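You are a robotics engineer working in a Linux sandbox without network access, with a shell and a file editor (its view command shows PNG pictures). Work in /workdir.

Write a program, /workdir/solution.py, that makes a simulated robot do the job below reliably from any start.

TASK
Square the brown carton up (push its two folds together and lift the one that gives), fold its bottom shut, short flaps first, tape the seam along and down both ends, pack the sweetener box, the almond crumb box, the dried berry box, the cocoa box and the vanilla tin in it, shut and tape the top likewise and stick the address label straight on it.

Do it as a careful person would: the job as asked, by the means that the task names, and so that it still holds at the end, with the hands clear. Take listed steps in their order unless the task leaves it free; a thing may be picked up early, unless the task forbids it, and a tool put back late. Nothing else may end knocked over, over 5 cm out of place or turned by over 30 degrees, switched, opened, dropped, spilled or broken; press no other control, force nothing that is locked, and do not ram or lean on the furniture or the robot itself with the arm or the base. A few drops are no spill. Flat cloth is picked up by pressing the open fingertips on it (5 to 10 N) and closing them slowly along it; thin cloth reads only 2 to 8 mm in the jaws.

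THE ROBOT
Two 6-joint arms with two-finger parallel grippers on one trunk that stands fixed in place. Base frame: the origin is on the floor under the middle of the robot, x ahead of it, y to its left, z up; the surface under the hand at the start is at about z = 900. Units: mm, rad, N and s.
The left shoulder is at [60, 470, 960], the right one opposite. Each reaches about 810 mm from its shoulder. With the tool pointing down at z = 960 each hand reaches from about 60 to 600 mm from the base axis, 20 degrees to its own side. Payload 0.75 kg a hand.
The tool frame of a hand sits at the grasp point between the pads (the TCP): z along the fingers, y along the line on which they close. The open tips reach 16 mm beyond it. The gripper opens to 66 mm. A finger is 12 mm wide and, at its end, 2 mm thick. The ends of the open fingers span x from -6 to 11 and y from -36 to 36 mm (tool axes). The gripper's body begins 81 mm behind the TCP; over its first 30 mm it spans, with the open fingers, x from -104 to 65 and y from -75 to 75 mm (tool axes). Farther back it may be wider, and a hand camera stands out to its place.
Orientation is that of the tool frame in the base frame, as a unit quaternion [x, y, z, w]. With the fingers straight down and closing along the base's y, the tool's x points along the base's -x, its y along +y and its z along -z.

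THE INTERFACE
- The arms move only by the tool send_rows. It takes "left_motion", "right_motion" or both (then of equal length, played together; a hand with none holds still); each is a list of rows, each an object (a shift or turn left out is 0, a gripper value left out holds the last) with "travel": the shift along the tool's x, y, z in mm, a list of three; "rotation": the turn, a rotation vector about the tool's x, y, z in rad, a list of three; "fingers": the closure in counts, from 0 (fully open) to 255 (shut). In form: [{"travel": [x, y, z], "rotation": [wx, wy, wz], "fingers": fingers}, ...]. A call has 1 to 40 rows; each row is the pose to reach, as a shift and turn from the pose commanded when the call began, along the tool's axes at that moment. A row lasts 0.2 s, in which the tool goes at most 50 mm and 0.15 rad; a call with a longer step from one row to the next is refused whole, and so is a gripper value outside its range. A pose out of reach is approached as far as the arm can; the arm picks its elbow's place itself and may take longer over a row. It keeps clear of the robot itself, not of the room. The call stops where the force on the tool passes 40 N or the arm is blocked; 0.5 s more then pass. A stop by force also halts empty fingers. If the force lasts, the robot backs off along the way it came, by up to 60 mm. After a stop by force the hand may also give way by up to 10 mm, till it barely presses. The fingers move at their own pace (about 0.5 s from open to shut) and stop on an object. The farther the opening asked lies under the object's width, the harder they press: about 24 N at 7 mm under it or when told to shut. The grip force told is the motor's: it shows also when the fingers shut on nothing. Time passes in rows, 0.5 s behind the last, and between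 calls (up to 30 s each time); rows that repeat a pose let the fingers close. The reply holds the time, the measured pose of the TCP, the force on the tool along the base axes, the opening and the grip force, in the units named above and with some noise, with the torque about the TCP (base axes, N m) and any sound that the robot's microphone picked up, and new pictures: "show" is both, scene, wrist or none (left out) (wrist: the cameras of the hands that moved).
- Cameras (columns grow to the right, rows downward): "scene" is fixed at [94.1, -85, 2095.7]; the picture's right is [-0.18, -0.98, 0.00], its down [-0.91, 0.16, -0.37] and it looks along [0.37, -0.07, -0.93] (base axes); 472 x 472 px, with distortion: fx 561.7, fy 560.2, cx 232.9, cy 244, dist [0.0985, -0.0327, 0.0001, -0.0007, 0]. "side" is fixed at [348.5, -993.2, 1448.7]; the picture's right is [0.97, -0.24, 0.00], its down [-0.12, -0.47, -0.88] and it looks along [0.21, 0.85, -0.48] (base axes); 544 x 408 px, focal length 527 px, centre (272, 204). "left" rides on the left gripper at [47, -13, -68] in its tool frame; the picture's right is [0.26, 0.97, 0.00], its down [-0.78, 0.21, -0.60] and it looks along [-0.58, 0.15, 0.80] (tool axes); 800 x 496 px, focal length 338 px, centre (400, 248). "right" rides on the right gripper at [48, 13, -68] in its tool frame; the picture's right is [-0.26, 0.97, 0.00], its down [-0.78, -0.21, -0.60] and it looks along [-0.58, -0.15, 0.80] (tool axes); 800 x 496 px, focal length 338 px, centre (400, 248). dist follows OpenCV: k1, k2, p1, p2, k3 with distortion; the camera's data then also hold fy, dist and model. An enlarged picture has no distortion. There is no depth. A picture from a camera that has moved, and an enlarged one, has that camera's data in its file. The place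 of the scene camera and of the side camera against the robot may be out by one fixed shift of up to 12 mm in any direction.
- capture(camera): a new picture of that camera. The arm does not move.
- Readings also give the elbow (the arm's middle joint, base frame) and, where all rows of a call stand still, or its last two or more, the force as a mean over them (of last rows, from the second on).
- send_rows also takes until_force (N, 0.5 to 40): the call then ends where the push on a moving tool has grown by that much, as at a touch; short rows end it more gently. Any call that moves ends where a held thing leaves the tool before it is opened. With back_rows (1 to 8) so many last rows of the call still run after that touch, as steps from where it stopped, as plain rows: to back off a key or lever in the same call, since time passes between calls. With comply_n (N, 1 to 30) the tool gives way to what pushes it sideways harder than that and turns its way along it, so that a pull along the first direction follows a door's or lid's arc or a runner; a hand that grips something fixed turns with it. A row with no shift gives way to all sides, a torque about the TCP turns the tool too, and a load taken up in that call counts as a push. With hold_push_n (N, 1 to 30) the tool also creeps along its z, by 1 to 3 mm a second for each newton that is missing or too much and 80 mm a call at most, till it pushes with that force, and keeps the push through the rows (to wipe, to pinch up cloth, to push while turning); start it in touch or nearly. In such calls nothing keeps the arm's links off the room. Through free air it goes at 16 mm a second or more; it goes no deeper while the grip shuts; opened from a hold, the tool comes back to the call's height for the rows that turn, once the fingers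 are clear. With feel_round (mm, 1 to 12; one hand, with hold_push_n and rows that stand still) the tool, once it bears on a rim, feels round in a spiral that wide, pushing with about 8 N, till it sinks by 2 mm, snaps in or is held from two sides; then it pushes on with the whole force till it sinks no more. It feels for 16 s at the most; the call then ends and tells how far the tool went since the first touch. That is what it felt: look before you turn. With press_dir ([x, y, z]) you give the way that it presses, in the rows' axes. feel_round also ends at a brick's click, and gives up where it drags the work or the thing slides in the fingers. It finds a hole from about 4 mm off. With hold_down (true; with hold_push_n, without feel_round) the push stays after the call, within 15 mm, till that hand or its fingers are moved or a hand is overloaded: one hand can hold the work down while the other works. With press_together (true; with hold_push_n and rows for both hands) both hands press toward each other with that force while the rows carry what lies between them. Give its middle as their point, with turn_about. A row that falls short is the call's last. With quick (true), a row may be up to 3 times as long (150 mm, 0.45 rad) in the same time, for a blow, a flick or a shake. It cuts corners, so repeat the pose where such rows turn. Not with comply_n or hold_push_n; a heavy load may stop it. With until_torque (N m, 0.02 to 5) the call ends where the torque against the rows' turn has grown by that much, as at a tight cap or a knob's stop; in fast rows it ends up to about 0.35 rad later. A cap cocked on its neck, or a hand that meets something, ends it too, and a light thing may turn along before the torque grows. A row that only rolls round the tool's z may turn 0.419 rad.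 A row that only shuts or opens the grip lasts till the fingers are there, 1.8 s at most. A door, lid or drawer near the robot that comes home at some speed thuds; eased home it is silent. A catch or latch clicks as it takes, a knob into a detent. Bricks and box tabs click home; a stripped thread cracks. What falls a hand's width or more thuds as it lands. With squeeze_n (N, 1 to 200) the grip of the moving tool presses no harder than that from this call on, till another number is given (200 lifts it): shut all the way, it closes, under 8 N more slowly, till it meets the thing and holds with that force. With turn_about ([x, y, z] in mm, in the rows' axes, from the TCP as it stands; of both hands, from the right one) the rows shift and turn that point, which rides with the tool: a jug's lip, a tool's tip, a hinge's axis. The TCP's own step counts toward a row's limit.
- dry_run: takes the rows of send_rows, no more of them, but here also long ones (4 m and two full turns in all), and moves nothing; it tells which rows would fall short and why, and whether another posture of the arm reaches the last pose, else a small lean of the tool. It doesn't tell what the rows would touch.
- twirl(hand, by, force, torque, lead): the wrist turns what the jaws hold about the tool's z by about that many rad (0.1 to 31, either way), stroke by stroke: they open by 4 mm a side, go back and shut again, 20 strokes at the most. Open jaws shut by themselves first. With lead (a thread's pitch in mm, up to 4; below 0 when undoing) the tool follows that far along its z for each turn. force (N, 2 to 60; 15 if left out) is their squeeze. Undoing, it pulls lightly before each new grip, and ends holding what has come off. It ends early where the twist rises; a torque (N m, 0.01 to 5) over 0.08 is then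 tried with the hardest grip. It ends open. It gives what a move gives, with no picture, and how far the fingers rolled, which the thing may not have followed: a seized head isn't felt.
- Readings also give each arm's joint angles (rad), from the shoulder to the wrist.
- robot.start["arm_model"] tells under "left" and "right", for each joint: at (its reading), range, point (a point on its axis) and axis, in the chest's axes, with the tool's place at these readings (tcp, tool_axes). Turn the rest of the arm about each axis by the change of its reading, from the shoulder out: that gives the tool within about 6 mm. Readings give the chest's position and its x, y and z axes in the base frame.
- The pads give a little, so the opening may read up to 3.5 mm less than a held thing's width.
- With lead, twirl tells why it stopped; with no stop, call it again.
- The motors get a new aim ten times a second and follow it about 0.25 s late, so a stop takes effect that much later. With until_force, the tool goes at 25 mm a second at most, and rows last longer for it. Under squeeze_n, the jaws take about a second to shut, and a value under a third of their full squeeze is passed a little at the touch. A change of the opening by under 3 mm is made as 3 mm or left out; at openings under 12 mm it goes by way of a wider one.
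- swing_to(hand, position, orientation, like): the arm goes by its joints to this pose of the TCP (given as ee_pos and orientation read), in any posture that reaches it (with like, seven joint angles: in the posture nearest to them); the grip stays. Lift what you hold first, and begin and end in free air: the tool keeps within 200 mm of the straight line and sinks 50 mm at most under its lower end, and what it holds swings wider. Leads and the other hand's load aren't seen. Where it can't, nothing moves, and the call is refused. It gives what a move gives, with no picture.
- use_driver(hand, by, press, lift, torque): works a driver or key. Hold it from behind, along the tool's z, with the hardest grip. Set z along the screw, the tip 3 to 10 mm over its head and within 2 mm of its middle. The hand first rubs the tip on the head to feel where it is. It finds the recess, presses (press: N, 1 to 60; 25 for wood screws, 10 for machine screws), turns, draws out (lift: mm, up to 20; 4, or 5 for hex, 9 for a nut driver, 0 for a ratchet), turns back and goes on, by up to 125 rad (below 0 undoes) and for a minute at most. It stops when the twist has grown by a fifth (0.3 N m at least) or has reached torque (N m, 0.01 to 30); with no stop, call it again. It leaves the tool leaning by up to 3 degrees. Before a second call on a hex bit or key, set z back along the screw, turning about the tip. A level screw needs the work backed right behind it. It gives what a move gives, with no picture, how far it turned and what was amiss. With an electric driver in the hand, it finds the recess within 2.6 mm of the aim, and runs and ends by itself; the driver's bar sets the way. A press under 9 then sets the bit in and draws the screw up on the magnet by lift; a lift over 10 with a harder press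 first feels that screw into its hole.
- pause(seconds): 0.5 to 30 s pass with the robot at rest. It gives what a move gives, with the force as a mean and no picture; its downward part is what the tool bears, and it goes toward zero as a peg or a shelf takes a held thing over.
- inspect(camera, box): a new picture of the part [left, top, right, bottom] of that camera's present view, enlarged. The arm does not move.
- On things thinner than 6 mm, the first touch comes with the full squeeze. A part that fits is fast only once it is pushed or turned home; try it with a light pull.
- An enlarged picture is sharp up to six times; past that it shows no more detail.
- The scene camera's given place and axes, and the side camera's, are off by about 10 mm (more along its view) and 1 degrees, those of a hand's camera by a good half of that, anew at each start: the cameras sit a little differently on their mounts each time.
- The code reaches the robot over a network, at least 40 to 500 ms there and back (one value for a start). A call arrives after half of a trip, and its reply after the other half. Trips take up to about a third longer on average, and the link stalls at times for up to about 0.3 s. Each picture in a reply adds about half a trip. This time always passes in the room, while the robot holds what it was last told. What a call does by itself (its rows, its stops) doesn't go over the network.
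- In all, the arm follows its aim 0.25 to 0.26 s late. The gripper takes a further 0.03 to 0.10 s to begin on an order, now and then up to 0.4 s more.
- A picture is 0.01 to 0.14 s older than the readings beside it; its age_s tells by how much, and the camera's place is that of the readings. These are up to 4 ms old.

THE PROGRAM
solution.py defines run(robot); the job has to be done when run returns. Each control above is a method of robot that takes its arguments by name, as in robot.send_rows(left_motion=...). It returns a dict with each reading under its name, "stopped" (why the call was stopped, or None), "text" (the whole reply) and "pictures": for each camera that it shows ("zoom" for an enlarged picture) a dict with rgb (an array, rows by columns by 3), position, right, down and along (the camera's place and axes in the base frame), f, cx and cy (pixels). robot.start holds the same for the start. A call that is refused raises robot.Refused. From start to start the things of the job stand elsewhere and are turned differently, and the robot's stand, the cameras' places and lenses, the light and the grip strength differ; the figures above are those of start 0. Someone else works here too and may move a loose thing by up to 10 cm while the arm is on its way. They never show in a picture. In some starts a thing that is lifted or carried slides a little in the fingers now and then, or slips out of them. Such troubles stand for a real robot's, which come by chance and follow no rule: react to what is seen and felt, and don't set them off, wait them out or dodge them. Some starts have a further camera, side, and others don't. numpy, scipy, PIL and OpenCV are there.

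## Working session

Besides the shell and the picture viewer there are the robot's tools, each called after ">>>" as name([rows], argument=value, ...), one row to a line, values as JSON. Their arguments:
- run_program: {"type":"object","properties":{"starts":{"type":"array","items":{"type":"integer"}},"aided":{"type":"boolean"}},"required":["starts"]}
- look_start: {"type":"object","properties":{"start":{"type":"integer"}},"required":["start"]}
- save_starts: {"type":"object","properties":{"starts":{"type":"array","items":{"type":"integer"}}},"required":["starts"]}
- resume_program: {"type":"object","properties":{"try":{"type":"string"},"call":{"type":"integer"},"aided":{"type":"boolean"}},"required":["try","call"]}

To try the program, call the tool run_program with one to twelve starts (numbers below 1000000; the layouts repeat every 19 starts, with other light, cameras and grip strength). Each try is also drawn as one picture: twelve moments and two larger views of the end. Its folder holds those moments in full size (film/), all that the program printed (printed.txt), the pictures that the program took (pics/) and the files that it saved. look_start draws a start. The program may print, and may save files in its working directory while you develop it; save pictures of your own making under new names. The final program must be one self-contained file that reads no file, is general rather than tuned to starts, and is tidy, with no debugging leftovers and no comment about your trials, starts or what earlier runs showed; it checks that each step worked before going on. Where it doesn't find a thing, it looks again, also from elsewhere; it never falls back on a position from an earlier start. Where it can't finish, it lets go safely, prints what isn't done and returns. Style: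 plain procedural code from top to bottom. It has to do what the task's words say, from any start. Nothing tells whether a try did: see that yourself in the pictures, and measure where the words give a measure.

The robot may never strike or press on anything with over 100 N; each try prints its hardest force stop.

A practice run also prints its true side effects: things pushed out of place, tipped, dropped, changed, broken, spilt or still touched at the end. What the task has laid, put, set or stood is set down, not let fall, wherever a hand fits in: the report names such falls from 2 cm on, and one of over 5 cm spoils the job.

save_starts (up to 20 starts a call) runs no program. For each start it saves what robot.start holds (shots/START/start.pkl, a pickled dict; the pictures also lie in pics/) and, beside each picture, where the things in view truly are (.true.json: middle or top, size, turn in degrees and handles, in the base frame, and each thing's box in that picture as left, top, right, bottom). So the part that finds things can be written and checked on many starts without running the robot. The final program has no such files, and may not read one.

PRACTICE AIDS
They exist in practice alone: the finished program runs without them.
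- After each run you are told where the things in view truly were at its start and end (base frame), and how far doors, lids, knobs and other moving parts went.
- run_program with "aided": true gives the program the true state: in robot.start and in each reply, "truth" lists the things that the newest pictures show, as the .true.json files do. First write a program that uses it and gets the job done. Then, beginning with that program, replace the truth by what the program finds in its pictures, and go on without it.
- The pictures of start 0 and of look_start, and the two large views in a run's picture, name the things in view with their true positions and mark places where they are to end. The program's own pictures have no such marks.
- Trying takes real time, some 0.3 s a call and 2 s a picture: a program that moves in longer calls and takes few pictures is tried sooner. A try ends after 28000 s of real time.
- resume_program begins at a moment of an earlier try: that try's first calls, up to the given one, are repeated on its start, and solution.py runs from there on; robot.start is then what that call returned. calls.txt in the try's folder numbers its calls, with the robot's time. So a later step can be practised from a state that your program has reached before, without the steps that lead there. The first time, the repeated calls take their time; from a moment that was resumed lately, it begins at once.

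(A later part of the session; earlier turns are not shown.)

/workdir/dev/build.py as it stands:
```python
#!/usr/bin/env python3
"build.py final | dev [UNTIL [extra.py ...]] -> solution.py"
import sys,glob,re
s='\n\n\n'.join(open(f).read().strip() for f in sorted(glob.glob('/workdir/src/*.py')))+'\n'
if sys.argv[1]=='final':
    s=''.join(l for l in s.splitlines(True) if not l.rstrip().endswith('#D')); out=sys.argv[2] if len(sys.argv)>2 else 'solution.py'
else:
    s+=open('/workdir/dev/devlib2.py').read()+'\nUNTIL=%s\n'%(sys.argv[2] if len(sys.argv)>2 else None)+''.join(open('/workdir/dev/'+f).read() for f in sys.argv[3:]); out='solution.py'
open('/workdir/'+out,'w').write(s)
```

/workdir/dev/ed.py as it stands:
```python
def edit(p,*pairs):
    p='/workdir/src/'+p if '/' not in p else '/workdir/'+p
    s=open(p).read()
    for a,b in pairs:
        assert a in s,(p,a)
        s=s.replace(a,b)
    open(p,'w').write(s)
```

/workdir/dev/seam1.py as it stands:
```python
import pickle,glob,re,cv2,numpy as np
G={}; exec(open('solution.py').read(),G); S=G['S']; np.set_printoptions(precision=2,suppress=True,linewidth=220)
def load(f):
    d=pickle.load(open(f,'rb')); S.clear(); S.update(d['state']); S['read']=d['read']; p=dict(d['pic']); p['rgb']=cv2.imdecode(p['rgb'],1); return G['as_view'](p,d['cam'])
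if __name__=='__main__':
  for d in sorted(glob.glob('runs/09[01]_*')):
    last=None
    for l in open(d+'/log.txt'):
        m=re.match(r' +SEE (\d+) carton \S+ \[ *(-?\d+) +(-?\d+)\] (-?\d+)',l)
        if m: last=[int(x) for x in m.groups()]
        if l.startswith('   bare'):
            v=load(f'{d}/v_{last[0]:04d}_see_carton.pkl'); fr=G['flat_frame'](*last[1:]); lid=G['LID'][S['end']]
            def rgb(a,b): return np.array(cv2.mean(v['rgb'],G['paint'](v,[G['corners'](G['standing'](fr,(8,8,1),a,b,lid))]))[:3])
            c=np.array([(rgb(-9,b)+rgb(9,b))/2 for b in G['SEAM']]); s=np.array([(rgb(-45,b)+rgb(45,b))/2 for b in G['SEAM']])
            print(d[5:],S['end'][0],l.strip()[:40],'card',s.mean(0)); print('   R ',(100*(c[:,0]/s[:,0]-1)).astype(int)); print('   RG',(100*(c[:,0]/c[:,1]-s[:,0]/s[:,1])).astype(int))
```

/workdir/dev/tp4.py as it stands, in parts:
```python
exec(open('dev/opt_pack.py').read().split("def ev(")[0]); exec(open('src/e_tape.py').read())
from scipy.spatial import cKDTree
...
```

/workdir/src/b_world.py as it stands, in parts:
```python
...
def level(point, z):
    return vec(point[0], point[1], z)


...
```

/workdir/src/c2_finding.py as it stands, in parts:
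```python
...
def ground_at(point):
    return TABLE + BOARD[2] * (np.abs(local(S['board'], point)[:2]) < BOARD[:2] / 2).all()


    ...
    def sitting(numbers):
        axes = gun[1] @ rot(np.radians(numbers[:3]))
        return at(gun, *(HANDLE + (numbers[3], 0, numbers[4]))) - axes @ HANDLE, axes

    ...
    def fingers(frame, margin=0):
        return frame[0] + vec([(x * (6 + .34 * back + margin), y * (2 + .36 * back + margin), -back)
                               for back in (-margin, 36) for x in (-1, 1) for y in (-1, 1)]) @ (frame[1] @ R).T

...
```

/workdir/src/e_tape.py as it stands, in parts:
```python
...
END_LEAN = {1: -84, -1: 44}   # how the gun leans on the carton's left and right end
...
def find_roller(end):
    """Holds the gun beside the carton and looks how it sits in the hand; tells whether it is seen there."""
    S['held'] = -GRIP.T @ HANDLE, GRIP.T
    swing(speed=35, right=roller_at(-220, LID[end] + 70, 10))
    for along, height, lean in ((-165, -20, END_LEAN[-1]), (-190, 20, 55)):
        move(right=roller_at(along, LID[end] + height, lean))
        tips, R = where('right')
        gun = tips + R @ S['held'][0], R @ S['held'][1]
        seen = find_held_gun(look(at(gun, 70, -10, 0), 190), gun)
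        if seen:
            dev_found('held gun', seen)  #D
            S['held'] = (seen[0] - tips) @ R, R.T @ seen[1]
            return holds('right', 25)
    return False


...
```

```bash
cd /workdir && cat src/c2_finding.py
```

```text
# ---------------------------------------------------------------- finding things in a picture
# Each of these looks within reach of a point, and gives the thing's frame or None.

def fit_block(view, image, frame, size, spans, edge_weight=2):
    """The frame, near the given one, on which a block of that size stands."""
    edges = edge_map(view)

    def merit(numbers):
        thing = standing(nudged(frame, *numbers), size)
        return covering(view, image, [corners(thing)]) + edge_weight * edge_support(view, edges, [thing])

    return nudged(frame, *best_fit(merit, (0, 0, 0), spans, (1, .4, .2, .1)))


def find_flat(view, centre, reach):
    image = colour(view, 'wood')
    if 'board' in S:
        paint(view, [corners(standing(S['board'], BOARD))], image, .5)
    (origin, axes), score = match(view, image, [rectangle(*FLAT)], level(centre, TABLE + FLAT[2]), reach, range(-48, 49, 3))
    dev_score('flat', score)  #D
    if score > .6:
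        return fit_block(view, image, (level(origin, TABLE), axes), FLAT, (8, 8, 3))


def find_board(view, centre, reach):
    image = np.maximum(colour(view, 'wood'), .6 - .6 * colour(view, 'dark'))
    if 'flat' in S:
        paint(view, [corners(standing(S['flat'], FLAT + (30, 30, 0)))], image, .2)
    if 'carton' in S:
        paint(view, map(corners, carton_blocks(S['carton'], S['end'], S['flaps'])), image, .3)
    (origin, axes), score = match(view, image, [rectangle(*BOARD)], level(centre, TABLE + BOARD[2]), reach, range(-42, 43, 3))
    dev_score('board', score)  #D
    if score > .35:
        return fit_block(view, image, (level(origin, TABLE), axes), BOARD, (8, 8, 3))


def find_counter_edge(view, centre):
    """The x at which the dark counter begins."""
    plane, grid = from_above(view, colour(view, 'dark'), level(centre, TABLE), 500, 2)
    lines = np.abs(grid[:, 0, 1] - centre[1]) < 450
    steps = cv2.blur(plane, (7, 1))[lines]
    rise = np.clip(steps[:, 8:] - steps[:, :-8], -.2, 1).mean(0)
    x = grid[0, 4:-4, 0]
    return x[np.argmax(np.where((x > 150) & (x < centre[0] - 100), rise, -1))]


def ground_at(point):
    return TABLE + BOARD[2] * (np.abs(local(S['board'], point)[:2]) < BOARD[:2] / 2).all()


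def filled(image):
    """An image of ones and zeros with the holes in its patches of ones filled."""
    outlines = cv2.findContours(cv2.morphologyEx(np.uint8(image > .5), cv2.MORPH_OPEN, np.ones((3, 3))),
                                cv2.RETR_EXTERNAL, cv2.CHAIN_APPROX_SIMPLE)[0]
    return cv2.drawContours(np.float32(image), outlines, -1, 1, cv2.FILLED)


def on_counter(view, image, value=0):
    """An image with the floor in front of the counter painted over."""
    lines, columns = np.indices(image.shape)
    normal = np.cross(vec(S['edge'] - 10, 0, TABLE) - view['eye'], Y) @ view['axes']
    side = normal[0] * (columns - view['centre'][0]) + normal[1] * (lines - view['centre'][1]) + normal[2] * view['f']
    return np.float32(np.where(side > 0, image, value))


def box_image(view, name, centre):
    """The patches of a box's colour that aren't too large for it, with its white field and the glare on it."""
    length = int(ITEMS[name][0][0] * view['f'] / norm(centre - view['eye']))
    own = on_counter(view, cv2.morphologyEx(colour(view, name), cv2.MORPH_OPEN, np.ones((3, 3))))
    _, patches, sizes, _ = cv2.connectedComponentsWithStats(np.uint8(own > .3))
    own *= (sizes[:, 2:4].max(1) < 2.5 * length)[patches]
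    image = np.maximum(own, .8 * np.minimum(colour(view, 'pale'), cv2.dilate(own, np.ones((length * 4 // 5,) * 2))))
    return np.maximum(image, .8 * cv2.morphologyEx(image, cv2.MORPH_CLOSE, np.ones((length // 6,) * 2)))


def find_box(name, view, centre, reach):
    size, image = ITEMS[name][0], box_image(view, name, centre)
    top = level(centre, TABLE + size[2] + BOARD[2] / 2)
    origin = match(view, image, [rectangle(size[1], size[1])], top, reach, [0])[0][0]
    frame = level(origin, ground_at(origin)), np.eye(3)

    def merit(numbers):
        return covering(view, image, [corners(standing(nudged(frame, *numbers), size))])

    fits = [best_fit(merit, (0, 0, turn), (size[0] / 2, size[0] / 2, 30), (.9, .4, .2)) for turn in (-60, 0, 60)]
    frame = fit_block(view, image, nudged(frame, *max(fits, key=merit)), size, (6, 6, 8))
    score = standing_out(view, image, [corners(standing(frame, size))])
    dev_score(name, score)  #D
    if score > .55:
        return level(frame[0], ground_at(frame[0])), frame[1]


def find_tin(name, view, centre, reach):
    size, others = ITEMS[name][0], surroundings(name)[3:] + packed_boxes()
    disc = cylinder((np.zeros(3), np.eye(3)), (0, 0), size[0] / 2, 0, 0)[:, :2]

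    def merit(numbers):
        return covering(view, image, [cylinder(nudged(frame, *numbers), (0, 0), size[0] / 2, low, size[2])])

    for shade, low in ((name, 28), ('tumbled tin', 0)):
        image = paint(view, map(corners, others), on_counter(view, colour(view, shade), .3), .3)
        (origin, axes), score = match(view, image, [disc], level(centre, TABLE + size[2] + BOARD[2] / 2), reach, [0])
        dev_score(name, score)  #D
        if score > .6:
            frame = level(origin, ground_at(origin)), axes
            return nudged(frame, *best_fit(merit, (0, 0, 0), (12, 12, 0)))


def find_item(name, view, centre, reach):
    return (find_tin if name.endswith('tin') else find_box)(name, view, centre, reach)


def find_label(view, centre, reach, height=TABLE + LABEL_HEIGHT, turns=range(-45, 46, 3)):
    image = cv2.morphologyEx(colour(view, 'white'), cv2.MORPH_CLOSE, np.ones((7, 7)))
    frame, score = match(view, image, [rectangle(*LABEL)], level(centre, height), reach, turns)
    dev_score('label', score)  #D
    if score > .55:
        return fit_block(view, image, frame, (*LABEL, 1), (5, 5, 3), 1)


def gun_solids(gun):
    """The tape gun's roll, the red hub in it and the red handle."""
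    bar = [at(gun, x, HANDLE[1] + 12 * cos(a), 17 * sin(a)) for x in (-153, -30) for a in range(0, 360, 30)]
    return cylinder(gun, ROLL, ROLL_RADIUS, -24, 24), cylinder(gun, ROLL, 37, 25, 25), vec(bar)


def find_gun(view, centre, reach):
    red = on_counter(view, colour(view, 'red'), .3)
    both = np.maximum(colour(view, 'tape'), red)
    outlines = [solid[:, :2] for solid in gun_solids((np.zeros(3), np.eye(3)))[1:]]
    (origin, axes), score = match(view, red, outlines, level(centre, TABLE + GUN_HEIGHT + 18), reach, range(-60, 61, 4))
    frame = level(origin, TABLE + GUN_HEIGHT), axes

    def merit(numbers):
        solids = gun_solids(nudged(frame, *numbers))
        return covering(view, both, solids[:1]) / 2 + covering(view, red, solids[1:])

    dev_score('gun', score)  #D
    if score > .5:
        return nudged(frame, *best_fit(merit, (0, 0, 0), (10, 10, 6)))


def behind_hand(view, hand):
    """One half where a hand hides the scene, as that tells nothing either way."""
    p, R = where(hand)
    points = p + hand_points(hand, width(hand) + 10)[:, :3] @ R.T
    return paint(view, np.split(points, (36, 72))) * colour(view, 'dark') / 2


OUTLINE_SHIFT = vec(0, 0, 3.5, 4.3, 0)   # by how much the gun's outline seems turned and shifted, seen from above


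def find_held_gun(view, gun):
    """The frame of the gun, which may sit turned and shifted between the fingers."""
    red = np.maximum(colour(view, 'red'), behind_hand(view, 'right'))
    tape = np.max([colour(view, 'tape'), .6 * colour(view, 'card'), np.minimum(red, .5)], 0)

    def sitting(numbers):
        axes = gun[1] @ rot(np.radians(numbers[:3]))
        return at(gun, *(HANDLE + (numbers[3], 0, numbers[4]))) - axes @ HANDLE, axes

    def band(frame):
        return np.vstack([gun_solids(frame)[0], cylinder(frame, ROLLER, ROLLER_RADIUS, -24, 24)])

    def plate(frame):
        return [band(frame)[::2]] if local(frame, view['eye'])[2] < -24 else []

    def merit(numbers):
        frame = sitting(numbers)
        hidden = covering(view, tape, plate(frame)) if plate(frame) else 0
        return (covering(view, tape, [band(frame)]) - hidden + covering(view, red, gun_solids(frame)[2:])
                - 25 * norm(numbers / (2, 8, 4, 2, 4))**2)

    numbers = best_fit(merit, np.zeros(5), (5, 20, 14, 6, 12), (1, 1, .5, .5, .3, .3, .2, .2, .1))
    score = cv2.mean(tape, paint(view, plate(sitting(numbers)), paint(view, [band(sitting(numbers))]), 0))[0]
    dev_score('held', score, numbers=numbers, solids=[band(sitting(numbers)), gun_solids(sitting(numbers))[2]])  #D
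    if score > .35:
        return sitting(numbers - OUTLINE_SHIFT)


def find_held_label(view, grip):
    """The frame of the label's held end, from which it hangs along the x axis."""
    image = cv2.morphologyEx(colour(view, 'pale'), cv2.MORPH_CLOSE, np.ones((11, 11)))
    image, edges = np.maximum(image, behind_hand(view, 'left')), edge_map({**view, 'rgb': cv2.merge([image] * 3)})

    def sheet(numbers):
        middle, axes = nudged((at(grip, *ry(35)[:, 0] * LABEL[0] / 2), grip[1]), *numbers)
        return block(middle, axes @ ry(numbers[3]) @ rx(numbers[4]), (*LABEL, .8))

    def merit(numbers):
        return covering(view, image, [corners(sheet(numbers))]) + 3 * edge_support(view, edges, [sheet(numbers)]) - numbers[4]**2

    numbers = best_fit(merit, (0, 0, 0, 35, 0), (20, 25, 16, 25, 8), (1, 1, .5, .3, .3, .15, .15, .08))
    middle, axes, half = sheet(numbers)
    score = standing_out(view, image, [corners(sheet(numbers))])
    dev_score('held label', score, numbers=numbers, solids=[corners(sheet(numbers))])  #D
    if score > .55:
        return middle - half[0] * axes[:, 0], grip[1] @ rot(rotvec(grip[1].T @ axes) * UP)


def find_item_ahead(name, view, frame):
    """An item just ahead of the open fingers, in that hand's picture."""
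    def solid(numbers):
        moved = nudged(frame, *numbers)
        return [cylinder(moved, (0, 0), size[0] / 2, 30, size[2]) if size[0] == size[1] else corners(standing(moved, size))]

    size, own = ITEMS[name][0], cv2.morphologyEx(np.uint8(colour(view, name) > .3), cv2.MORPH_OPEN, np.ones((3, 3)))
    count, patches = cv2.connectedComponents(own)
    within = np.bincount(patches[paint(view, solid((0, 0, 0))) > 0], minlength=count) / np.bincount(patches.ravel())
    points = cv2.findNonZero(own * (within > .35)[patches])
    if points is None:
        return None
    image = cv2.fillConvexPoly(np.zeros(own.shape, np.float32), cv2.convexHull(points), 1)
    numbers = best_fit(lambda n: covering(view, image, solid(n)), (0, 0, 0), (20, 25, 20 * (size[0] > size[1])), (1, .4, .2, .1))
    score = standing_out(view, image, solid(numbers))
    dev_score('ahead', score, numbers=numbers, solids=solid(numbers))  #D
    if score > .45:
        return nudged(frame, *numbers)


def bare_places(view, carton, end):
    """Where along the seam no tape is seen: it is redder than the card beside it, or brighter where it glares."""
    def glow(across, along):
        red, green = sum(mean_over(view, view['rgb'], standing(carton, (8, 8, 1), x, along, LID[end]))
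                         for x in (-across, across))[:2]
        return red**2 / (green + .01)

    return [along for along in SEAM if glow(9, along) < 1.13 * glow(45, along)]


def tape_on_end(view, carton, end, side):
    """How far down from its upper edge an end wall is taped: the tape's colour is deeper than the card's."""
    def depth(across, below):
        patch = standing(carton, (14, 1, 6), across, side * (HALF_LENGTH + CARD / 2), LID[end] - below)
        return mean_over(view, view['hsv'][1], patch)[0]

    def taped(below):
        return abs(depth(0, below) - (depth(-50, below) + depth(50, below)) / 2) > .1

    print('   end', side, vec([100 * (depth(0, below) - (depth(-50, below) + depth(50, below)) / 2) for below in range(3, 70, 6)]).astype(int))  #D
    return max(itertools.takewhile(taped, (15, 30, 52)), default=0)


def find_carton(view, expected, end, angles, low, high, reach):
    """The standing carton and its upper flaps' angles, from low to high: each of its faces shows in an even shade."""
    card = colour(view, 'card')
    edges = edge_map(view) * cv2.dilate(card, np.ones((7, 7)))[..., None]
    small = {**view, 'f': view['f'] / 3, 'centre': view['centre'] / 3}
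    shade = (card * (.2 + view['hsv'][2]))[::3, ::3]
    ground = paint(small, [corners(surroundings()[2])], np.zeros(shade.shape, np.uint8), 10)
    paint(small, map(corners, surroundings()[3:]), ground, 11)
    weight = (norm(expected[0] - view['eye']) / small['f'])**2 / np.percentile(shade, 95)**2

    def blocks(numbers):
        return carton_blocks(nudged(expected, *numbers), end, numbers[4:], numbers[3])

    def faces(numbers):
        parts, image = blocks(numbers), ground.copy()
        paint(small, [np.vstack([corners(wall)[::2] for wall in parts[:4]])], image, 9)
        for k in np.argsort([norm(view['eye'] - part[0]) - 2 * part[0][2] for part in parts])[::-1]:
            paint(small, [corners(parts[k])], image, int(k) + 1)
        return image.ravel()

    def evenness(numbers):
        image = faces(numbers)
        sums, sizes = np.bincount(image, shade.ravel())[1:], np.bincount(image)[1:]
        beyond = np.abs(numbers[4:] - np.clip(numbers[4:], low, high)).sum()
        return weight * sums @ (sums / (sizes + 9)) - 2 * (np.abs(numbers[4:] - angles).sum() + numbers[3]**2 + 99 * beyond)

    def merit(numbers):
        return evenness(numbers) + 3 * edge_support(view, edges, blocks(numbers))

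    def with_best_flaps(numbers, flaps):
        for k in flaps:
            flap = np.eye(8)[4 + k]
            numbers = max((numbers + flap * (angle - numbers) for angle in np.arange(low[k], high[k] + 1, 6)), key=merit)
            numbers = best_fit(merit, numbers, 4 * flap, (.4,))
        return numbers

    numbers = best_fit(evenness, (0, 0, 0, 0, *angles), (reach, reach, 30, 0, 0, 0, 0, 0), (1, .5, .2))
    numbers = best_fit(evenness, numbers, (8, 8, 6, 6, 30, 30, 30, 30), (.4, .4))
    numbers = best_fit(merit, numbers, (0, 8, 4, 6, 0, 10, 0, 10), (.4, .4))
    for axis, most in ((0, 36), (1, 12), (0, 8)):
        way = np.append(rz(numbers[2])[:2, axis], np.zeros(6))
        numbers = max((with_best_flaps(numbers + shift * way, (axis, axis + 2)) for shift in range(-most, most + 1, 4)), key=merit)
        numbers = best_fit(merit, numbers, (4, 4, 5, 5, 10, 10, 10, 10), (1, .4, .2))
    image, seen = faces(numbers), card[::3, ::3].ravel()
    band = cv2.dilate(np.uint8((image > 0) & (image < 10)).reshape(shade.shape), np.ones((9, 9))).ravel() & (image == 0)
    score = seen[(image > 0) & (image < 9)].mean() - seen[band > 0].mean()
    dev_score('carton', score, numbers=numbers, blocks=blocks(numbers), merit=merit, evenness=evenness)  #D
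    if score > .6:
        return *nudged(expected, *numbers), numbers[4:]


def find_fingertips(view, hand):
    """The point, at their height, at which the shut fingertips show over a light ground."""
    (tips, R), (_, saturation, brightness) = where(hand), view['hsv']
    ground = np.percentile(brightness, 75)
    image = filled((saturation < .26) & (brightness < .9 * ground) | (brightness < .3 * ground))

    def fingers(frame, margin=0):
        return frame[0] + vec([(x * (6 + .34 * back + margin), y * (2 + .36 * back + margin), -back)
                               for back in (-margin, 36) for x in (-1, 1) for y in (-1, 1)]) @ (frame[1] @ R).T

    def merit(numbers):
        return 2 * covering(view, image, [fingers(nudged(rough, *numbers))]) - covering(view, image, [fingers(nudged(rough, *numbers), 7)])

    rays = fingers((tips, np.eye(3))) - view['eye']
    outline = view['eye'] + rays * (tips[2] - view['eye'][2]) / rays[:, 2:] - tips
    rough, score = match(view, image, [outline[:, :2]], tips, 65, range(-8, 9, 4))
    dev_score('tip', score, outline=rough[0] + outline @ rough[1].T)  #D
    if score > .42:
        return nudged(rough, *best_fit(merit, (0, 0, 0), (5, 5, 6), (1, .4, .3, .2, .1)))[0]
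```

```bash
cd /workdir && cat src/c3_seeing.py src/z_run.py
```

```text
# ---------------------------------------------------------------- looking for things

def other_views(centre, radius):
    """Pictures of a place from farther round and from elsewhere."""
    yield look()
    if 'side' in S['fixed']:
        yield look(centre, radius + 120, 'side')
    for hand in sorted(SHOULDER, key=lambda h: norm(centre - SHOULDER[h])):
        if norm(goal(hand)[0] - PARK[hand][0]) < 1 and norm(centre - SHOULDER[hand]) < 750:
            out = unit((centre - SHOULDER[hand]) * (1, 1, 0))
            swing(**{hand: above(hand, (level(centre, TABLE) - 90 * out, aim(heading(out), 88), OPEN), 290)})
            view = look_by_hand(hand)
            park(hand)
            yield view


def find(what, finder, centre, radius, reach, view=None):
    """Looks for a thing where it is expected, then farther round and from elsewhere."""
    found = view and finder(view, centre, reach)
    if not (found and well_inside(view, found[0])):
        found = finder(look(found[0] if found else centre, radius), centre, reach)
    if not found:
        rough = next(filter(None, (finder(other, centre, reach + 250) for other in other_views(centre, radius))), None)
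        require(rough, f'the {what} was not found')
        found = finder(look(rough[0], radius), rough[0], 50) or rough
    dev_found(what, found)  #D
    return found


def see_flat(expected=None):
    """The flat carton's frame, with the origin in the middle of its left fold."""
    centre = at(expected, 0, -FLAT_HALF, 0) if expected else S['flat'][0]
    S['flat'] = find('flat carton', find_flat, centre, 280, 110)
    return nudged(S['flat'], 0, FLAT_HALF, 0)


def see_gun():
    S['gun'] = find('tape gun', find_gun, S['gun'][0], 230, 130)
    return S['gun']


def see_label(view=None):
    S['label'] = find('label', find_label, S['label'][0], 170, 110, view)
    return S['label']


def see_item(name, view=None):
    centre, reach = (S[name][0], 125) if name in S else (S['board'][0], 200)
    S[name] = find(name, lambda *a: find_item(name, *a), centre, reach + 60, reach, view)


def see_board(names=()):
    """Finds the board, the label on it and some items."""
    view = look(at(S['board'], 0, 0, 40), 250)
    S['board'] = find('board', find_board, S['board'][0], 300, 110, view)
    see_label(view)
    for name in names:
        see_item(name, view)


def survey():
    """Finds all the things of the job, in front of the robot."""
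    view = look()
    S['flat'] = find('flat carton', find_flat, vec(480, -200, TABLE), 500, 300, view)
    S['board'] = find('board', find_board, at(S['flat'], 0, 330, 0), 450, 250, view)
    S['edge'] = find_counter_edge(view, S['board'][0])
    S['label'] = find('label', find_label, S['board'][0], 300, 220, view)
    S['gun'] = find('tape gun', find_gun, at(S['flat'], 0, 0, GUN_HEIGHT) - 350 * Y, 300, 220)
    see_board(ITEMS)
    print('   edge %.0f' % S['edge'])  #D


def see_carton(end, short, long, limits=None):
    """Finds the standing carton. Its upper short and long flaps are expected at those angles, the long within limits."""
    angles = np.ravel(np.transpose([np.broadcast_to(long, 2), (short, short)])) * 1.
    low, high = angles + np.outer((-1, 1), (24, 36) * 2) * (angles[::2].min() < 85)
    if limits:
        low[::2], high[::2] = limits

    def finder(view, centre, reach):
        S['carton view'] = view
        return find_carton(view, (level(centre, TABLE), S['carton'][1]), end, angles, low, np.minimum(high, 93), min(reach, 160))

    S['end'] = end
    origin, axes, S['flaps'] = find('carton', finder, at(S['carton'], 0, 0, 100), 210, 60)
    S['carton'] = origin, axes
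    return S['carton']


def see_long_flap(end, side):
    see_carton(end, 85, S['flaps'][::2], (-52, 64))
    return S['flaps'][side]


def see_bare_seam(end):
    """Where the seam has no tape."""
    carton = see_carton(end, 90, 90)
    bare = bare_places(S.pop('carton view'), carton, end)
    print('   bare', bare)  #D
    if len(bare) > len(SEAM) / 2:
        see_carton(end, 90, 53, (35, 93))
    return bare


def see_taped_ends(end):
    """How far down both end walls the hands' cameras show tape."""
    def facing(hand, azimuth):
        point = vec(0, -MIRROR[hand] * HALF_LENGTH, LID[end] + 35) - 100 * rz(azimuth)[:, 0]
        return at(S['carton'], *point), S['carton'][1] @ aim(azimuth, 45), OPEN

    swing(left=facing('left', -90), right=facing('right', 62))
    taped = min(tape_on_end(look_by_hand(hand), S['carton'], end, -MIRROR[hand]) for hand in SHOULDER)
    park('left', 'right')
    return taped


def bottom_is_up():
    """Whether the taped bottom shows on top of the carton."""
    lid, turn = at(S['carton'], 0, 0, LID['bottom']), heading(S['carton'][1][:, 0])
    view = look(lid, 220)
    score = match(view, colour(view, 'tape'), [rectangle(48, 190)], lid, 80, turn + np.arange(-30, 31, 5))[1]
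    print('   bottom up %.2f' % score)  #D
    return score > .45


def still_there(frame, seen, within):
    """Whether a hand's camera shows a thing where it is taken to be, or a second look from above has put it there."""
    print('   ahead', seen and local(frame, seen[0]), SC.get('ahead'), SC.get('gun'))  #D
    again = 'doubted' in S and norm(S.pop('doubted') - frame[0]) < 8
    if again or seen and (np.abs(local(frame, seen[0])[:2]) < within).all():
        return True
    S['doubted'] = frame[0]
    return False


# ---------------------------------------------------------------- calibration
# The scene camera is a little off its given place, and the joints off their readings.
# Both errors are fitted to where the camera sees the fingertips, and to where these touch down.

CAMERA_DOUBT = vec(8, 8, 13, .8, .8, .6)
ARM_DOUBT = vec(*np.radians((1.2, .6, .5, 3, 1.5, 0)), 5, 5, 5)
SEEN_TIP = vec(2.8, 0, -3)   # the middle of the fingertips' outline in the tool's axes


def light_spots():
    """Bare places on the board and on the flat carton."""
    return ([at(S['board'], x, y, BOARD[2]) for x, y in ((0, -50), (-10, -110))]
            + [at(S['flat'], x, y, FLAT[2]) for x, y in ((-40, 100), (45, 70), (-30, -95))])


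def clear_way(hand, pose):
    return min(clearance(hand, *step, surroundings()) for step in joint_path(hand, pose)) > 35


def showing_poses(hand, count):
    """Poses as unlike as can be, in which the camera sees the shut fingers from the side, over a light spot."""
    options, things = [], surroundings()
    for spot, rise, turn, dip, roll in itertools.product(
            light_spots(), (150, 230, 310), range(-70, 71, 35), (8, 30, 52), (-90, 90)):
        ray = unit(S['fixed']['scene']['eye'] - spot)
        p = spot + ray * rise / ray[2]
        R = aim(heading(p - SHOULDER[hand]) + turn, dip, roll)
        q = inverse(hand, p, R)
        if (q is not None and 230 < stretch(hand, p, R) < REACH - 15 and q[4] > .3 and abs(q[3]) < 2.2
                and abs(q[5]) < 2.7 and abs(R[:, 2] @ ray) < .66 and clearance(hand, p, R, 0, things) > 55):
            options.append((q * (2.5, 2, 2, 1, 1.3, 0), (p, R, 0)))
    chosen = []
    while options and len(chosen) < count:
        options.sort(key=lambda option: min((norm(option[0] - other[0]) for other in chosen), default=option[0][3]))
        option = options.pop()
        if clear_way(hand, option[1]):
            chosen.append(option)
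    return [pose for _, pose in chosen]


def sight_fingertips(hand):
    """Shows the fingertips to the camera in several poses; gives the readings and where they are seen."""
    poses, sightings = showing_poses(hand, 8), []
    while poses:
        poses.sort(key=lambda pose: -np.abs(inverse(hand, *pose[:2]) - S[hand]['q']).max())
        pose = poses.pop()
        if not clear_way(hand, pose):
            park(hand)
        swing(**{hand: pose})
        view = look(pose[0], 105)
        seen = find_fingertips(view, hand)
        if seen is not None:
            sightings.append((hand, as_read(hand), view, pixels(view, seen)))
    park(hand)
    require(len(sightings) > 3, f'the camera does not see the {hand} hand')
    return sightings


def touch_spot(hand):
    """Sets the fingertips down on a spot of known height; gives the reading and that height, if one is in reach."""
    spots = light_spots() + [at(S['board'], x, y, BOARD[2]) for x in range(0, -131, -26) for y in range(-135, 136, 27)]
    for (dip, turn), spot in itertools.product(((80, 0), (60, 0), (45, 0), (45, -30), (45, 30)), spots):
        pose = spot + 16 * UP, aim(heading(spot - SHOULDER[hand]) + turn, dip), 0
        if reachable(hand, spot + 60 * UP, pose[1]) and clearance(hand, *pose, surroundings()[3:]) > 22:
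            swing(**{hand: above(hand, pose, 150)})
            move(**{hand: pose})
            lower_until_stopped(hand, 45)
            touch = hand, as_read(hand), spot[2]
            lift_off(hand, 150, 30)
            park(hand)
            return [touch]
    return []


def fit_errors(sightings, touches):
    upright = [(hand, inverse(hand, SHOULDER[hand] + rz(MIRROR[hand] * turn)[:, 0] * far, aim(0, 90)))
               for hand in SHOULDER for turn in (0, 50) for far in (300, 520)]

    def errors(shares):
        return {'scene': shares[:6] * CAMERA_DOUBT, 'left': shares[6:15] * ARM_DOUBT, 'right': shares[15:] * ARM_DOUBT}

    def residuals(shares):
        error, out = errors(shares), []
        for hand, reading, view, seen in sightings:
            p = at(true_pose(hand, reading, error[hand]), *SEEN_TIP)
            out += [*(pixels(corrected(view, error['scene']), p) - seen) * norm(p - view['eye']) / view['f'] / 1.2]
        for hand, reading, height in touches:
            p, R = true_pose(hand, reading, error[hand])
            out.append((p[2] + 2.5 * R[2, 0] - 6 * abs(R[2, 0]) - height) / 1.2)
        for hand, q in upright:
            out += [*true_pose(hand, (np.zeros(3), np.eye(3), q), error[hand])[0] / 8]
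        return [*out, *shares]

    fit = least_squares(residuals, np.zeros(24), loss='soft_l1', f_scale=2, ftol=1e-4)
    misses = norm(fit.fun[:2 * len(sightings)].reshape(-1, 2), axis=1)
    if misses.max() > 7 and len(sightings) > 10:
        del sightings[misses.argmax()]
        return fit_errors(sightings, touches)
    S['error'].update(errors(fit.x))
    print('   calibration', len(sightings), (1.2 * fit.fun[:2 * len(sightings) + len(touches)]).round().astype(int), S['error']['scene'], *(np.append(np.degrees(S['error'][h][:5]), S['error'][h][6:]) for h in SHOULDER))  #D


def calibrate():
    park('left', 'right')
    survey()
    sightings = [sighting for hand in SHOULDER for sighting in sight_fingertips(hand)]
    fit_errors(sightings, [])
    survey()
    fit_errors(sightings, [touch for hand in SHOULDER for touch in touch_spot(hand)])
    survey()

# ---------------------------------------------------------------- the job

STEPS = [('find the things', calibrate),
         ('square the carton up', square_up),
         ('fold the bottom shut', fold_bottom),
         ('tape the bottom', lambda: tape('bottom')),
         ('turn the carton over', open_top),
         *((f'pack the {name}', lambda name=name: pack(name)) for name in ITEMS),
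         ('fold the top shut', fold_top),
         ('tape the top', lambda: tape('top')),
         ('stick the label on', stick_label)]


def let_go(hand):
    """Sets down what a hand carries, and takes the hand away."""
    restart_arm(hand)
    if S[hand]['weight']:
        lower_until_stopped(hand, 400, 12)
        S[hand].update(EMPTY)
    if norm(goal(hand)[0] - PARK[hand][0]) > 40:
        jaws(hand, width(hand) + 20)
        lift_off(hand, 130)
        park(hand)


def run(robot):
    S.update({'robot': robot, 'read': dict(robot.start), 'heard': [], 'left undone': []})
    note_cameras(robot.start['pictures'])
    for hand in SHOULDER:
        restart_arm(hand)
    dev_begin(robot)  #D
    for k, (what, step) in enumerate(STEPS):
        if k < S.get('step', 0): continue  #D
        if S['read'].get('t', 0) > 2250 and not S.get('dry'): return print('! OUT OF TIME')  #D
        try:
            step()
            S['step'] = k + 1; ckpt(what.replace(' ', '_'))  #D
            if k == UNTIL: return  #D
        except (Failed, robot.Refused) as trouble:
            dev_failed(what, trouble)  #D
            print(f'Stopped: {trouble}.')
            S['left undone'] += [what for what, _ in STEPS[k:]]
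            break
    print('Not done: ' + ', '.join(S['left undone']) if S['left undone'] else 'The carton is packed, taped and labelled.')
    for hand in SHOULDER:
        try:
            let_go(hand)
        except (Failed, robot.Refused) as trouble:
            print(f'The {hand} hand stays where it is: {trouble}.')
```

```bash
cd /workdir && grep -h "held" tries/090_start*/log.txt tries/091_start*/log.txt 2>/dev/null | grep -v "label\|left the" | head -60; ls; cat dev/chk1.py | head -60
```

```text
dev
final_check.py
mont.py
pics
runs
shots
show_truth.py
solution.py
src
src_bak_0200
start0
import sys; sys.path.insert(0,'dev')
from seam1 import *
for d in sorted(glob.glob('runs/09[01]_*')):
    last=None
    for l in open(d+'/log.txt'):
        m=re.match(r' +SEE (\d+) carton \S+ \[ *(-?\d+) +(-?\d+)\] (-?\d+)',l)
        if m: last=[int(x) for x in m.groups()]
        if l.startswith('   bare'):
            v=load(f'{d}/v_{last[0]:04d}_see_carton.pkl'); print(d[7:],G['bare_places'](v,G['flat_frame'](*last[1:]),S['end']),end='; ')
print()
for f in sorted(glob.glob('runs/09*/v_*find_roller.pkl')):
    v=load(f); tips,R=G['where']('right'); gun=tips+R@S['held'][0],R@S['held'][1]; seen=G['find_held_gun'](v,gun)
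    S['now']=S.get('now') or S['truth']
    try: g=G['dev_gun_true'](); e=((G['at'](seen,*G['ROLLER'])-G['at'](g,*G['ROLLER']))@S['carton'][1]).round()
    except Exception as x: e=repr(x)[:30]
    print(f[7:23],G['SC']['held'],e,end='; ')
print()
v=load('runs/090_start42/v_0836_fetch_label.pkl'); c=S['carton']; end=G['where']('left')[0]+15*c[1][:,1],c[1]@G['rz'](-90); seen=G['find_held_label'](v,end); print(G['SC']['held label'],G['SC']['numbers'])
for f in ('0790_see_item','0789_see_board'):
    v=load(f'runs/090_start38/v_{f}.pkl'); print(G['find_item']('vanilla tin',v,S['vanilla tin'][0],125),G['SC']['vanilla tin'])
for f in sorted(glob.glob('runs/091*/v_*see_taped*')):
    v=load(f); print(G['tape_on_end'](v,S['carton'],S['end'],-G['MIRROR'][pickle.load(open(f,'rb'))['cam']]))
```

```bash
cd /workdir && python3 dev/chk1.py 2>&1 | sed -n 2p | tr ';' '\n'
```

```text
0_start38/v_0267 0.9 [ 1. -4. -5.]
 0_start38/v_0371 0.88 [ 0. -6. -8.]
 0_start38/v_0919 0.91 [ 3. -4. -5.]
 0_start41/v_0254 0.89 [2. 0. 1.]
 0_start41/v_0355 0.92 [ 3. -1. -1.]
 0_start41/v_0914 0.91 [ 5. -3. -5.]
 0_start42/v_0218 0.8 [ 2. -4. -1.]
 0_start42/v_0763 0.85 [ 4. -2.  1.]
 0_start43/v_0212 0.89 [ 1. -1.  1.]
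 0_start44/v_0222 0.92 [ 3. -1. -4.]
 0_start44/v_0312 0.94 [ 4. -1. -4.]
 0_start44/v_0930 0.9 [2. 0. 8.]
 0_start46/v_0230 0.93 [ 2. -5. -5.]
 0_start46/v_0329 0.93 [ 2. -5. -6.]
 0_start48/v_0207 0.76 [1. 2. 3.]
 0_start48/v_0285 0.73 [ 0. -5. -7.]
 0_start50/v_0226 0.86 [-1.  2.  0.]
 0_start51/v_0221 0.88 [ 6.  0. -1.]
 0_start51/v_0328 0.88 [4. 3. 3.]
 1_start38/v_0263 0.92 [-0. -2. -1.]
 1_start39/v_0203 0.54 [12.  1.  5.]
 1_start39/v_0205 0.57 [ 4. -5. -9.]
 1_start40/v_0214 0.91 [ 3. -3. -6.]
 1_start45/v_0248 0.53 [17.  9. 21.]
 1_start45/v_0250 0.59 [ 6.  1. 12.]
 1_start45/v_0338 0.53 [14.  5. 18.]
 1_start45/v_0340 0.58 [ 5. -0.  6.]
 
```

```bash
cd /workdir && cat > /tmp/e4.py <<'EOF'
exec(open('dev/ed.py').read())
edit('e_tape.py',
("""    for along, height, lean in ((-165, -20, END_LEAN[-1]), (-190, 20, 55)):""",
 """    for along, height, lean, least in ((-165, -20, END_LEAN[-1], .66), (-190, 20, 55, .35)):"""),
("""190), gun)""", """190), gun, least)"""))
edit('c2_finding.py',
("""def find_held_gun(view, gun):
    \"\"\"The frame of the gun, which may sit turned and shifted between the fingers.\"\"\"""",
 """def find_held_gun(view, gun, least):
    \"\"\"The frame of the gun, which may sit askew between the fingers, if at least that share of its tape shows.\"\"\""""),
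("""    if score > .35:
        return sitting(""", """    if score > least:
        return sitting("""),
("""    for shade, low in ((name, 28), ('tumbled tin', 0)):""", """    for shade, low, least in ((name, 28, .6), ('tumbled tin', 0, .55)):"""),
("""        if score > .6:
            frame = level(origin, ground_at(origin)), axes""", """        if score > least:
            frame = level(origin, ground_at(origin)), axes"""))
EOF
python3 /tmp/e4.py && grep -n "find_held_gun" dev/*.py | head; python3 dev/build.py dev && time (for s in 0 1 6 10; do (SEED=1 python3 dev/dry.py $s > /tmp/dry_$s.txt 2>&1 &) ; done; sleep 1; while pgrep -f dev/dry.py >/dev/null; do sleep 1; done); tail -n 6 /tmp/dry_0.txt /tmp/dry_1.txt /tmp/dry_6.txt /tmp/dry_10.txt; nproc
```

```text
dev/chk1.py:12:    v=load(f); tips,R=G['where']('right'); gun=tips+R@S['held'][0],R@S['held'][1]; seen=G['find_held_gun'](v,gun)
dev/dry.py:83:        find_gun=lambda *a:0,tape_on_end=lambda *a:52,find_item_ahead=lambda *a:0,bottom_is_up=lambda:False,find_held_gun=lambda v,g:g,find_held_label=lambda v,g:g,dev_found=lambda *a:0,dev_show=lambda *a:0,rel=lambda *a:0)
dev/vt5.py:19:    t0=time.time(); r=find_held_gun(v,g); t=gun_true(d); ax=d['state']['carton'][1]
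==> /tmp/dry_0.txt <==
0 [(16, 2)] 141 calls 545s FAIL TypeError('<lambda>() takes 2 positional arguments but 3 were given')
     tape: if find_roller(end):
     find_roller: seen = find_held_gun(look(at(gun, 70, -10, 0), 190), gun, least) touch_spot/lboard=-3 lift_off/lboard=1 touch_spot/rtable=4 crease_short_f/rlean=8

==> /tmp/dry_1.txt <==
1 [(16, 2)] 136 calls 529s FAIL TypeError('<lambda>() takes 2 positional arguments but 3 were given')
     tape: if find_roller(end):
     find_roller: seen = find_held_gun(look(at(gun, 70, -10, 0), 190), gun, least) touch_spot/lboard=-3 lift_off/arms=6 lift_off/lboard=1 touch_spot/rtable=4

==> /tmp/dry_6.txt <==
6 [(16, 2)] 146 calls 563s FAIL TypeError('<lambda>() takes 2 positional arguments but 3 were given')
     tape: if find_roller(end):
     find_roller: seen = find_held_gun(look(at(gun, 70, -10, 0), 190), gun, least) touch_spot/lboard=-3 lift_off/lboard=1 touch_spot/rtable=4 stand_bottom_u/rlean=7

==> /tmp/dry_10.txt <==
10 [(16, 2)] 135 calls 528s FAIL TypeError('<lambda>() takes 2 positional arguments but 3 were given')
     tape: if find_roller(end):
     find_roller: seen = find_held_gun(look(at(gun, 70, -10, 0), 190), gun, least) touch_spot/lboard=-3 lift_off/lboard=1 touch_spot/rtable=4 stand_bottom_u/rlean=7
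2
real	0m11.390s
user	0m0.058s
sys	0m0.071s
```

```bash
cd /workdir && sed -i 's/find_held_gun=lambda v,g:g/find_held_gun=lambda v,g,l:g/' dev/dry.py && sed -i "s/G\['find_held_gun'\](v,gun)/G['find_held_gun'](v,gun,.35)/" dev/chk1.py && time (for s in 0 1 6 10; do (SEED=1 python3 dev/dry.py $s > /tmp/dry_$s.txt 2>&1 &) ; done; sleep 1; while pgrep -f dev/dry.py >/dev/null; do sleep 1; done); tail -n 6 /tmp/dry_0.txt /tmp/dry_1.txt /tmp/dry_6.txt /tmp/dry_10.txt
```

```text
==> /tmp/dry_0.txt <==
0 [(16, 2)] 538 calls 1773s ok touch_spot/lboard=-3 lift_off/lboard=1 touch_spot/rtable=4 crease_short_f/rlean=8 hold_far_flap/llean=8 roll/Gleft40=16 roll/Gleft60=9 roll/Gleft80=10 roll/Gleft100=18 roll/Gleft120=18 roll/Gleft140=20 withdraw_gun/Gleft120=21 splay_long_fla/llean=15 pick/lalmon=8 relay/llean=11 pick/rlean=10 peel_label/lfeeder=7

==> /tmp/dry_1.txt <==
1 [(16, 2)] 519 calls 1721s ok touch_spot/lboard=-3 lift_off/arms=6 lift_off/lboard=1 touch_spot/rtable=4 roll/Gleft40=17 roll/Gleft60=9 roll/Gleft80=10 roll/Gleft100=19 roll/Gleft120=21 roll/Gleft140=21 withdraw_gun/Gleft120=21 splay_long_fla/llean=15 pick/llean=8 pick/lalmon=8 relay/llean=12 pick/rlean=10 peel_label/lfeeder=7

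==> /tmp/dry_6.txt <==
6 [(16, 2)] 545 calls 1791s ok touch_spot/lboard=-3 lift_off/lboard=1 touch_spot/rtable=4 stand_bottom_u/rlean=7 roll/Gleft40=17 roll/Gleft60=10 roll/Gleft80=10 roll/Gleft100=19 roll/Gleft120=22 withdraw_gun/Gleft120=21 relay/llean=10 pick/rlean=8 peel_label/lfeeder=7

==> /tmp/dry_10.txt <==
10 [(16, 2)] 535 calls 1759s ok touch_spot/lboard=-3 lift_off/lboard=1 touch_spot/rtable=4 stand_bottom_u/rlean=7 roll/Gleft40=17 roll/Gleft60=10 roll/Gleft80=10 roll/Gleft100=19 roll/Gleft120=22 withdraw_gun/Gleft120=21 pick/llean=8 peel_label/lfeeder=7
real	0m35.192s
user	0m0.202s
sys	0m0.181s
```

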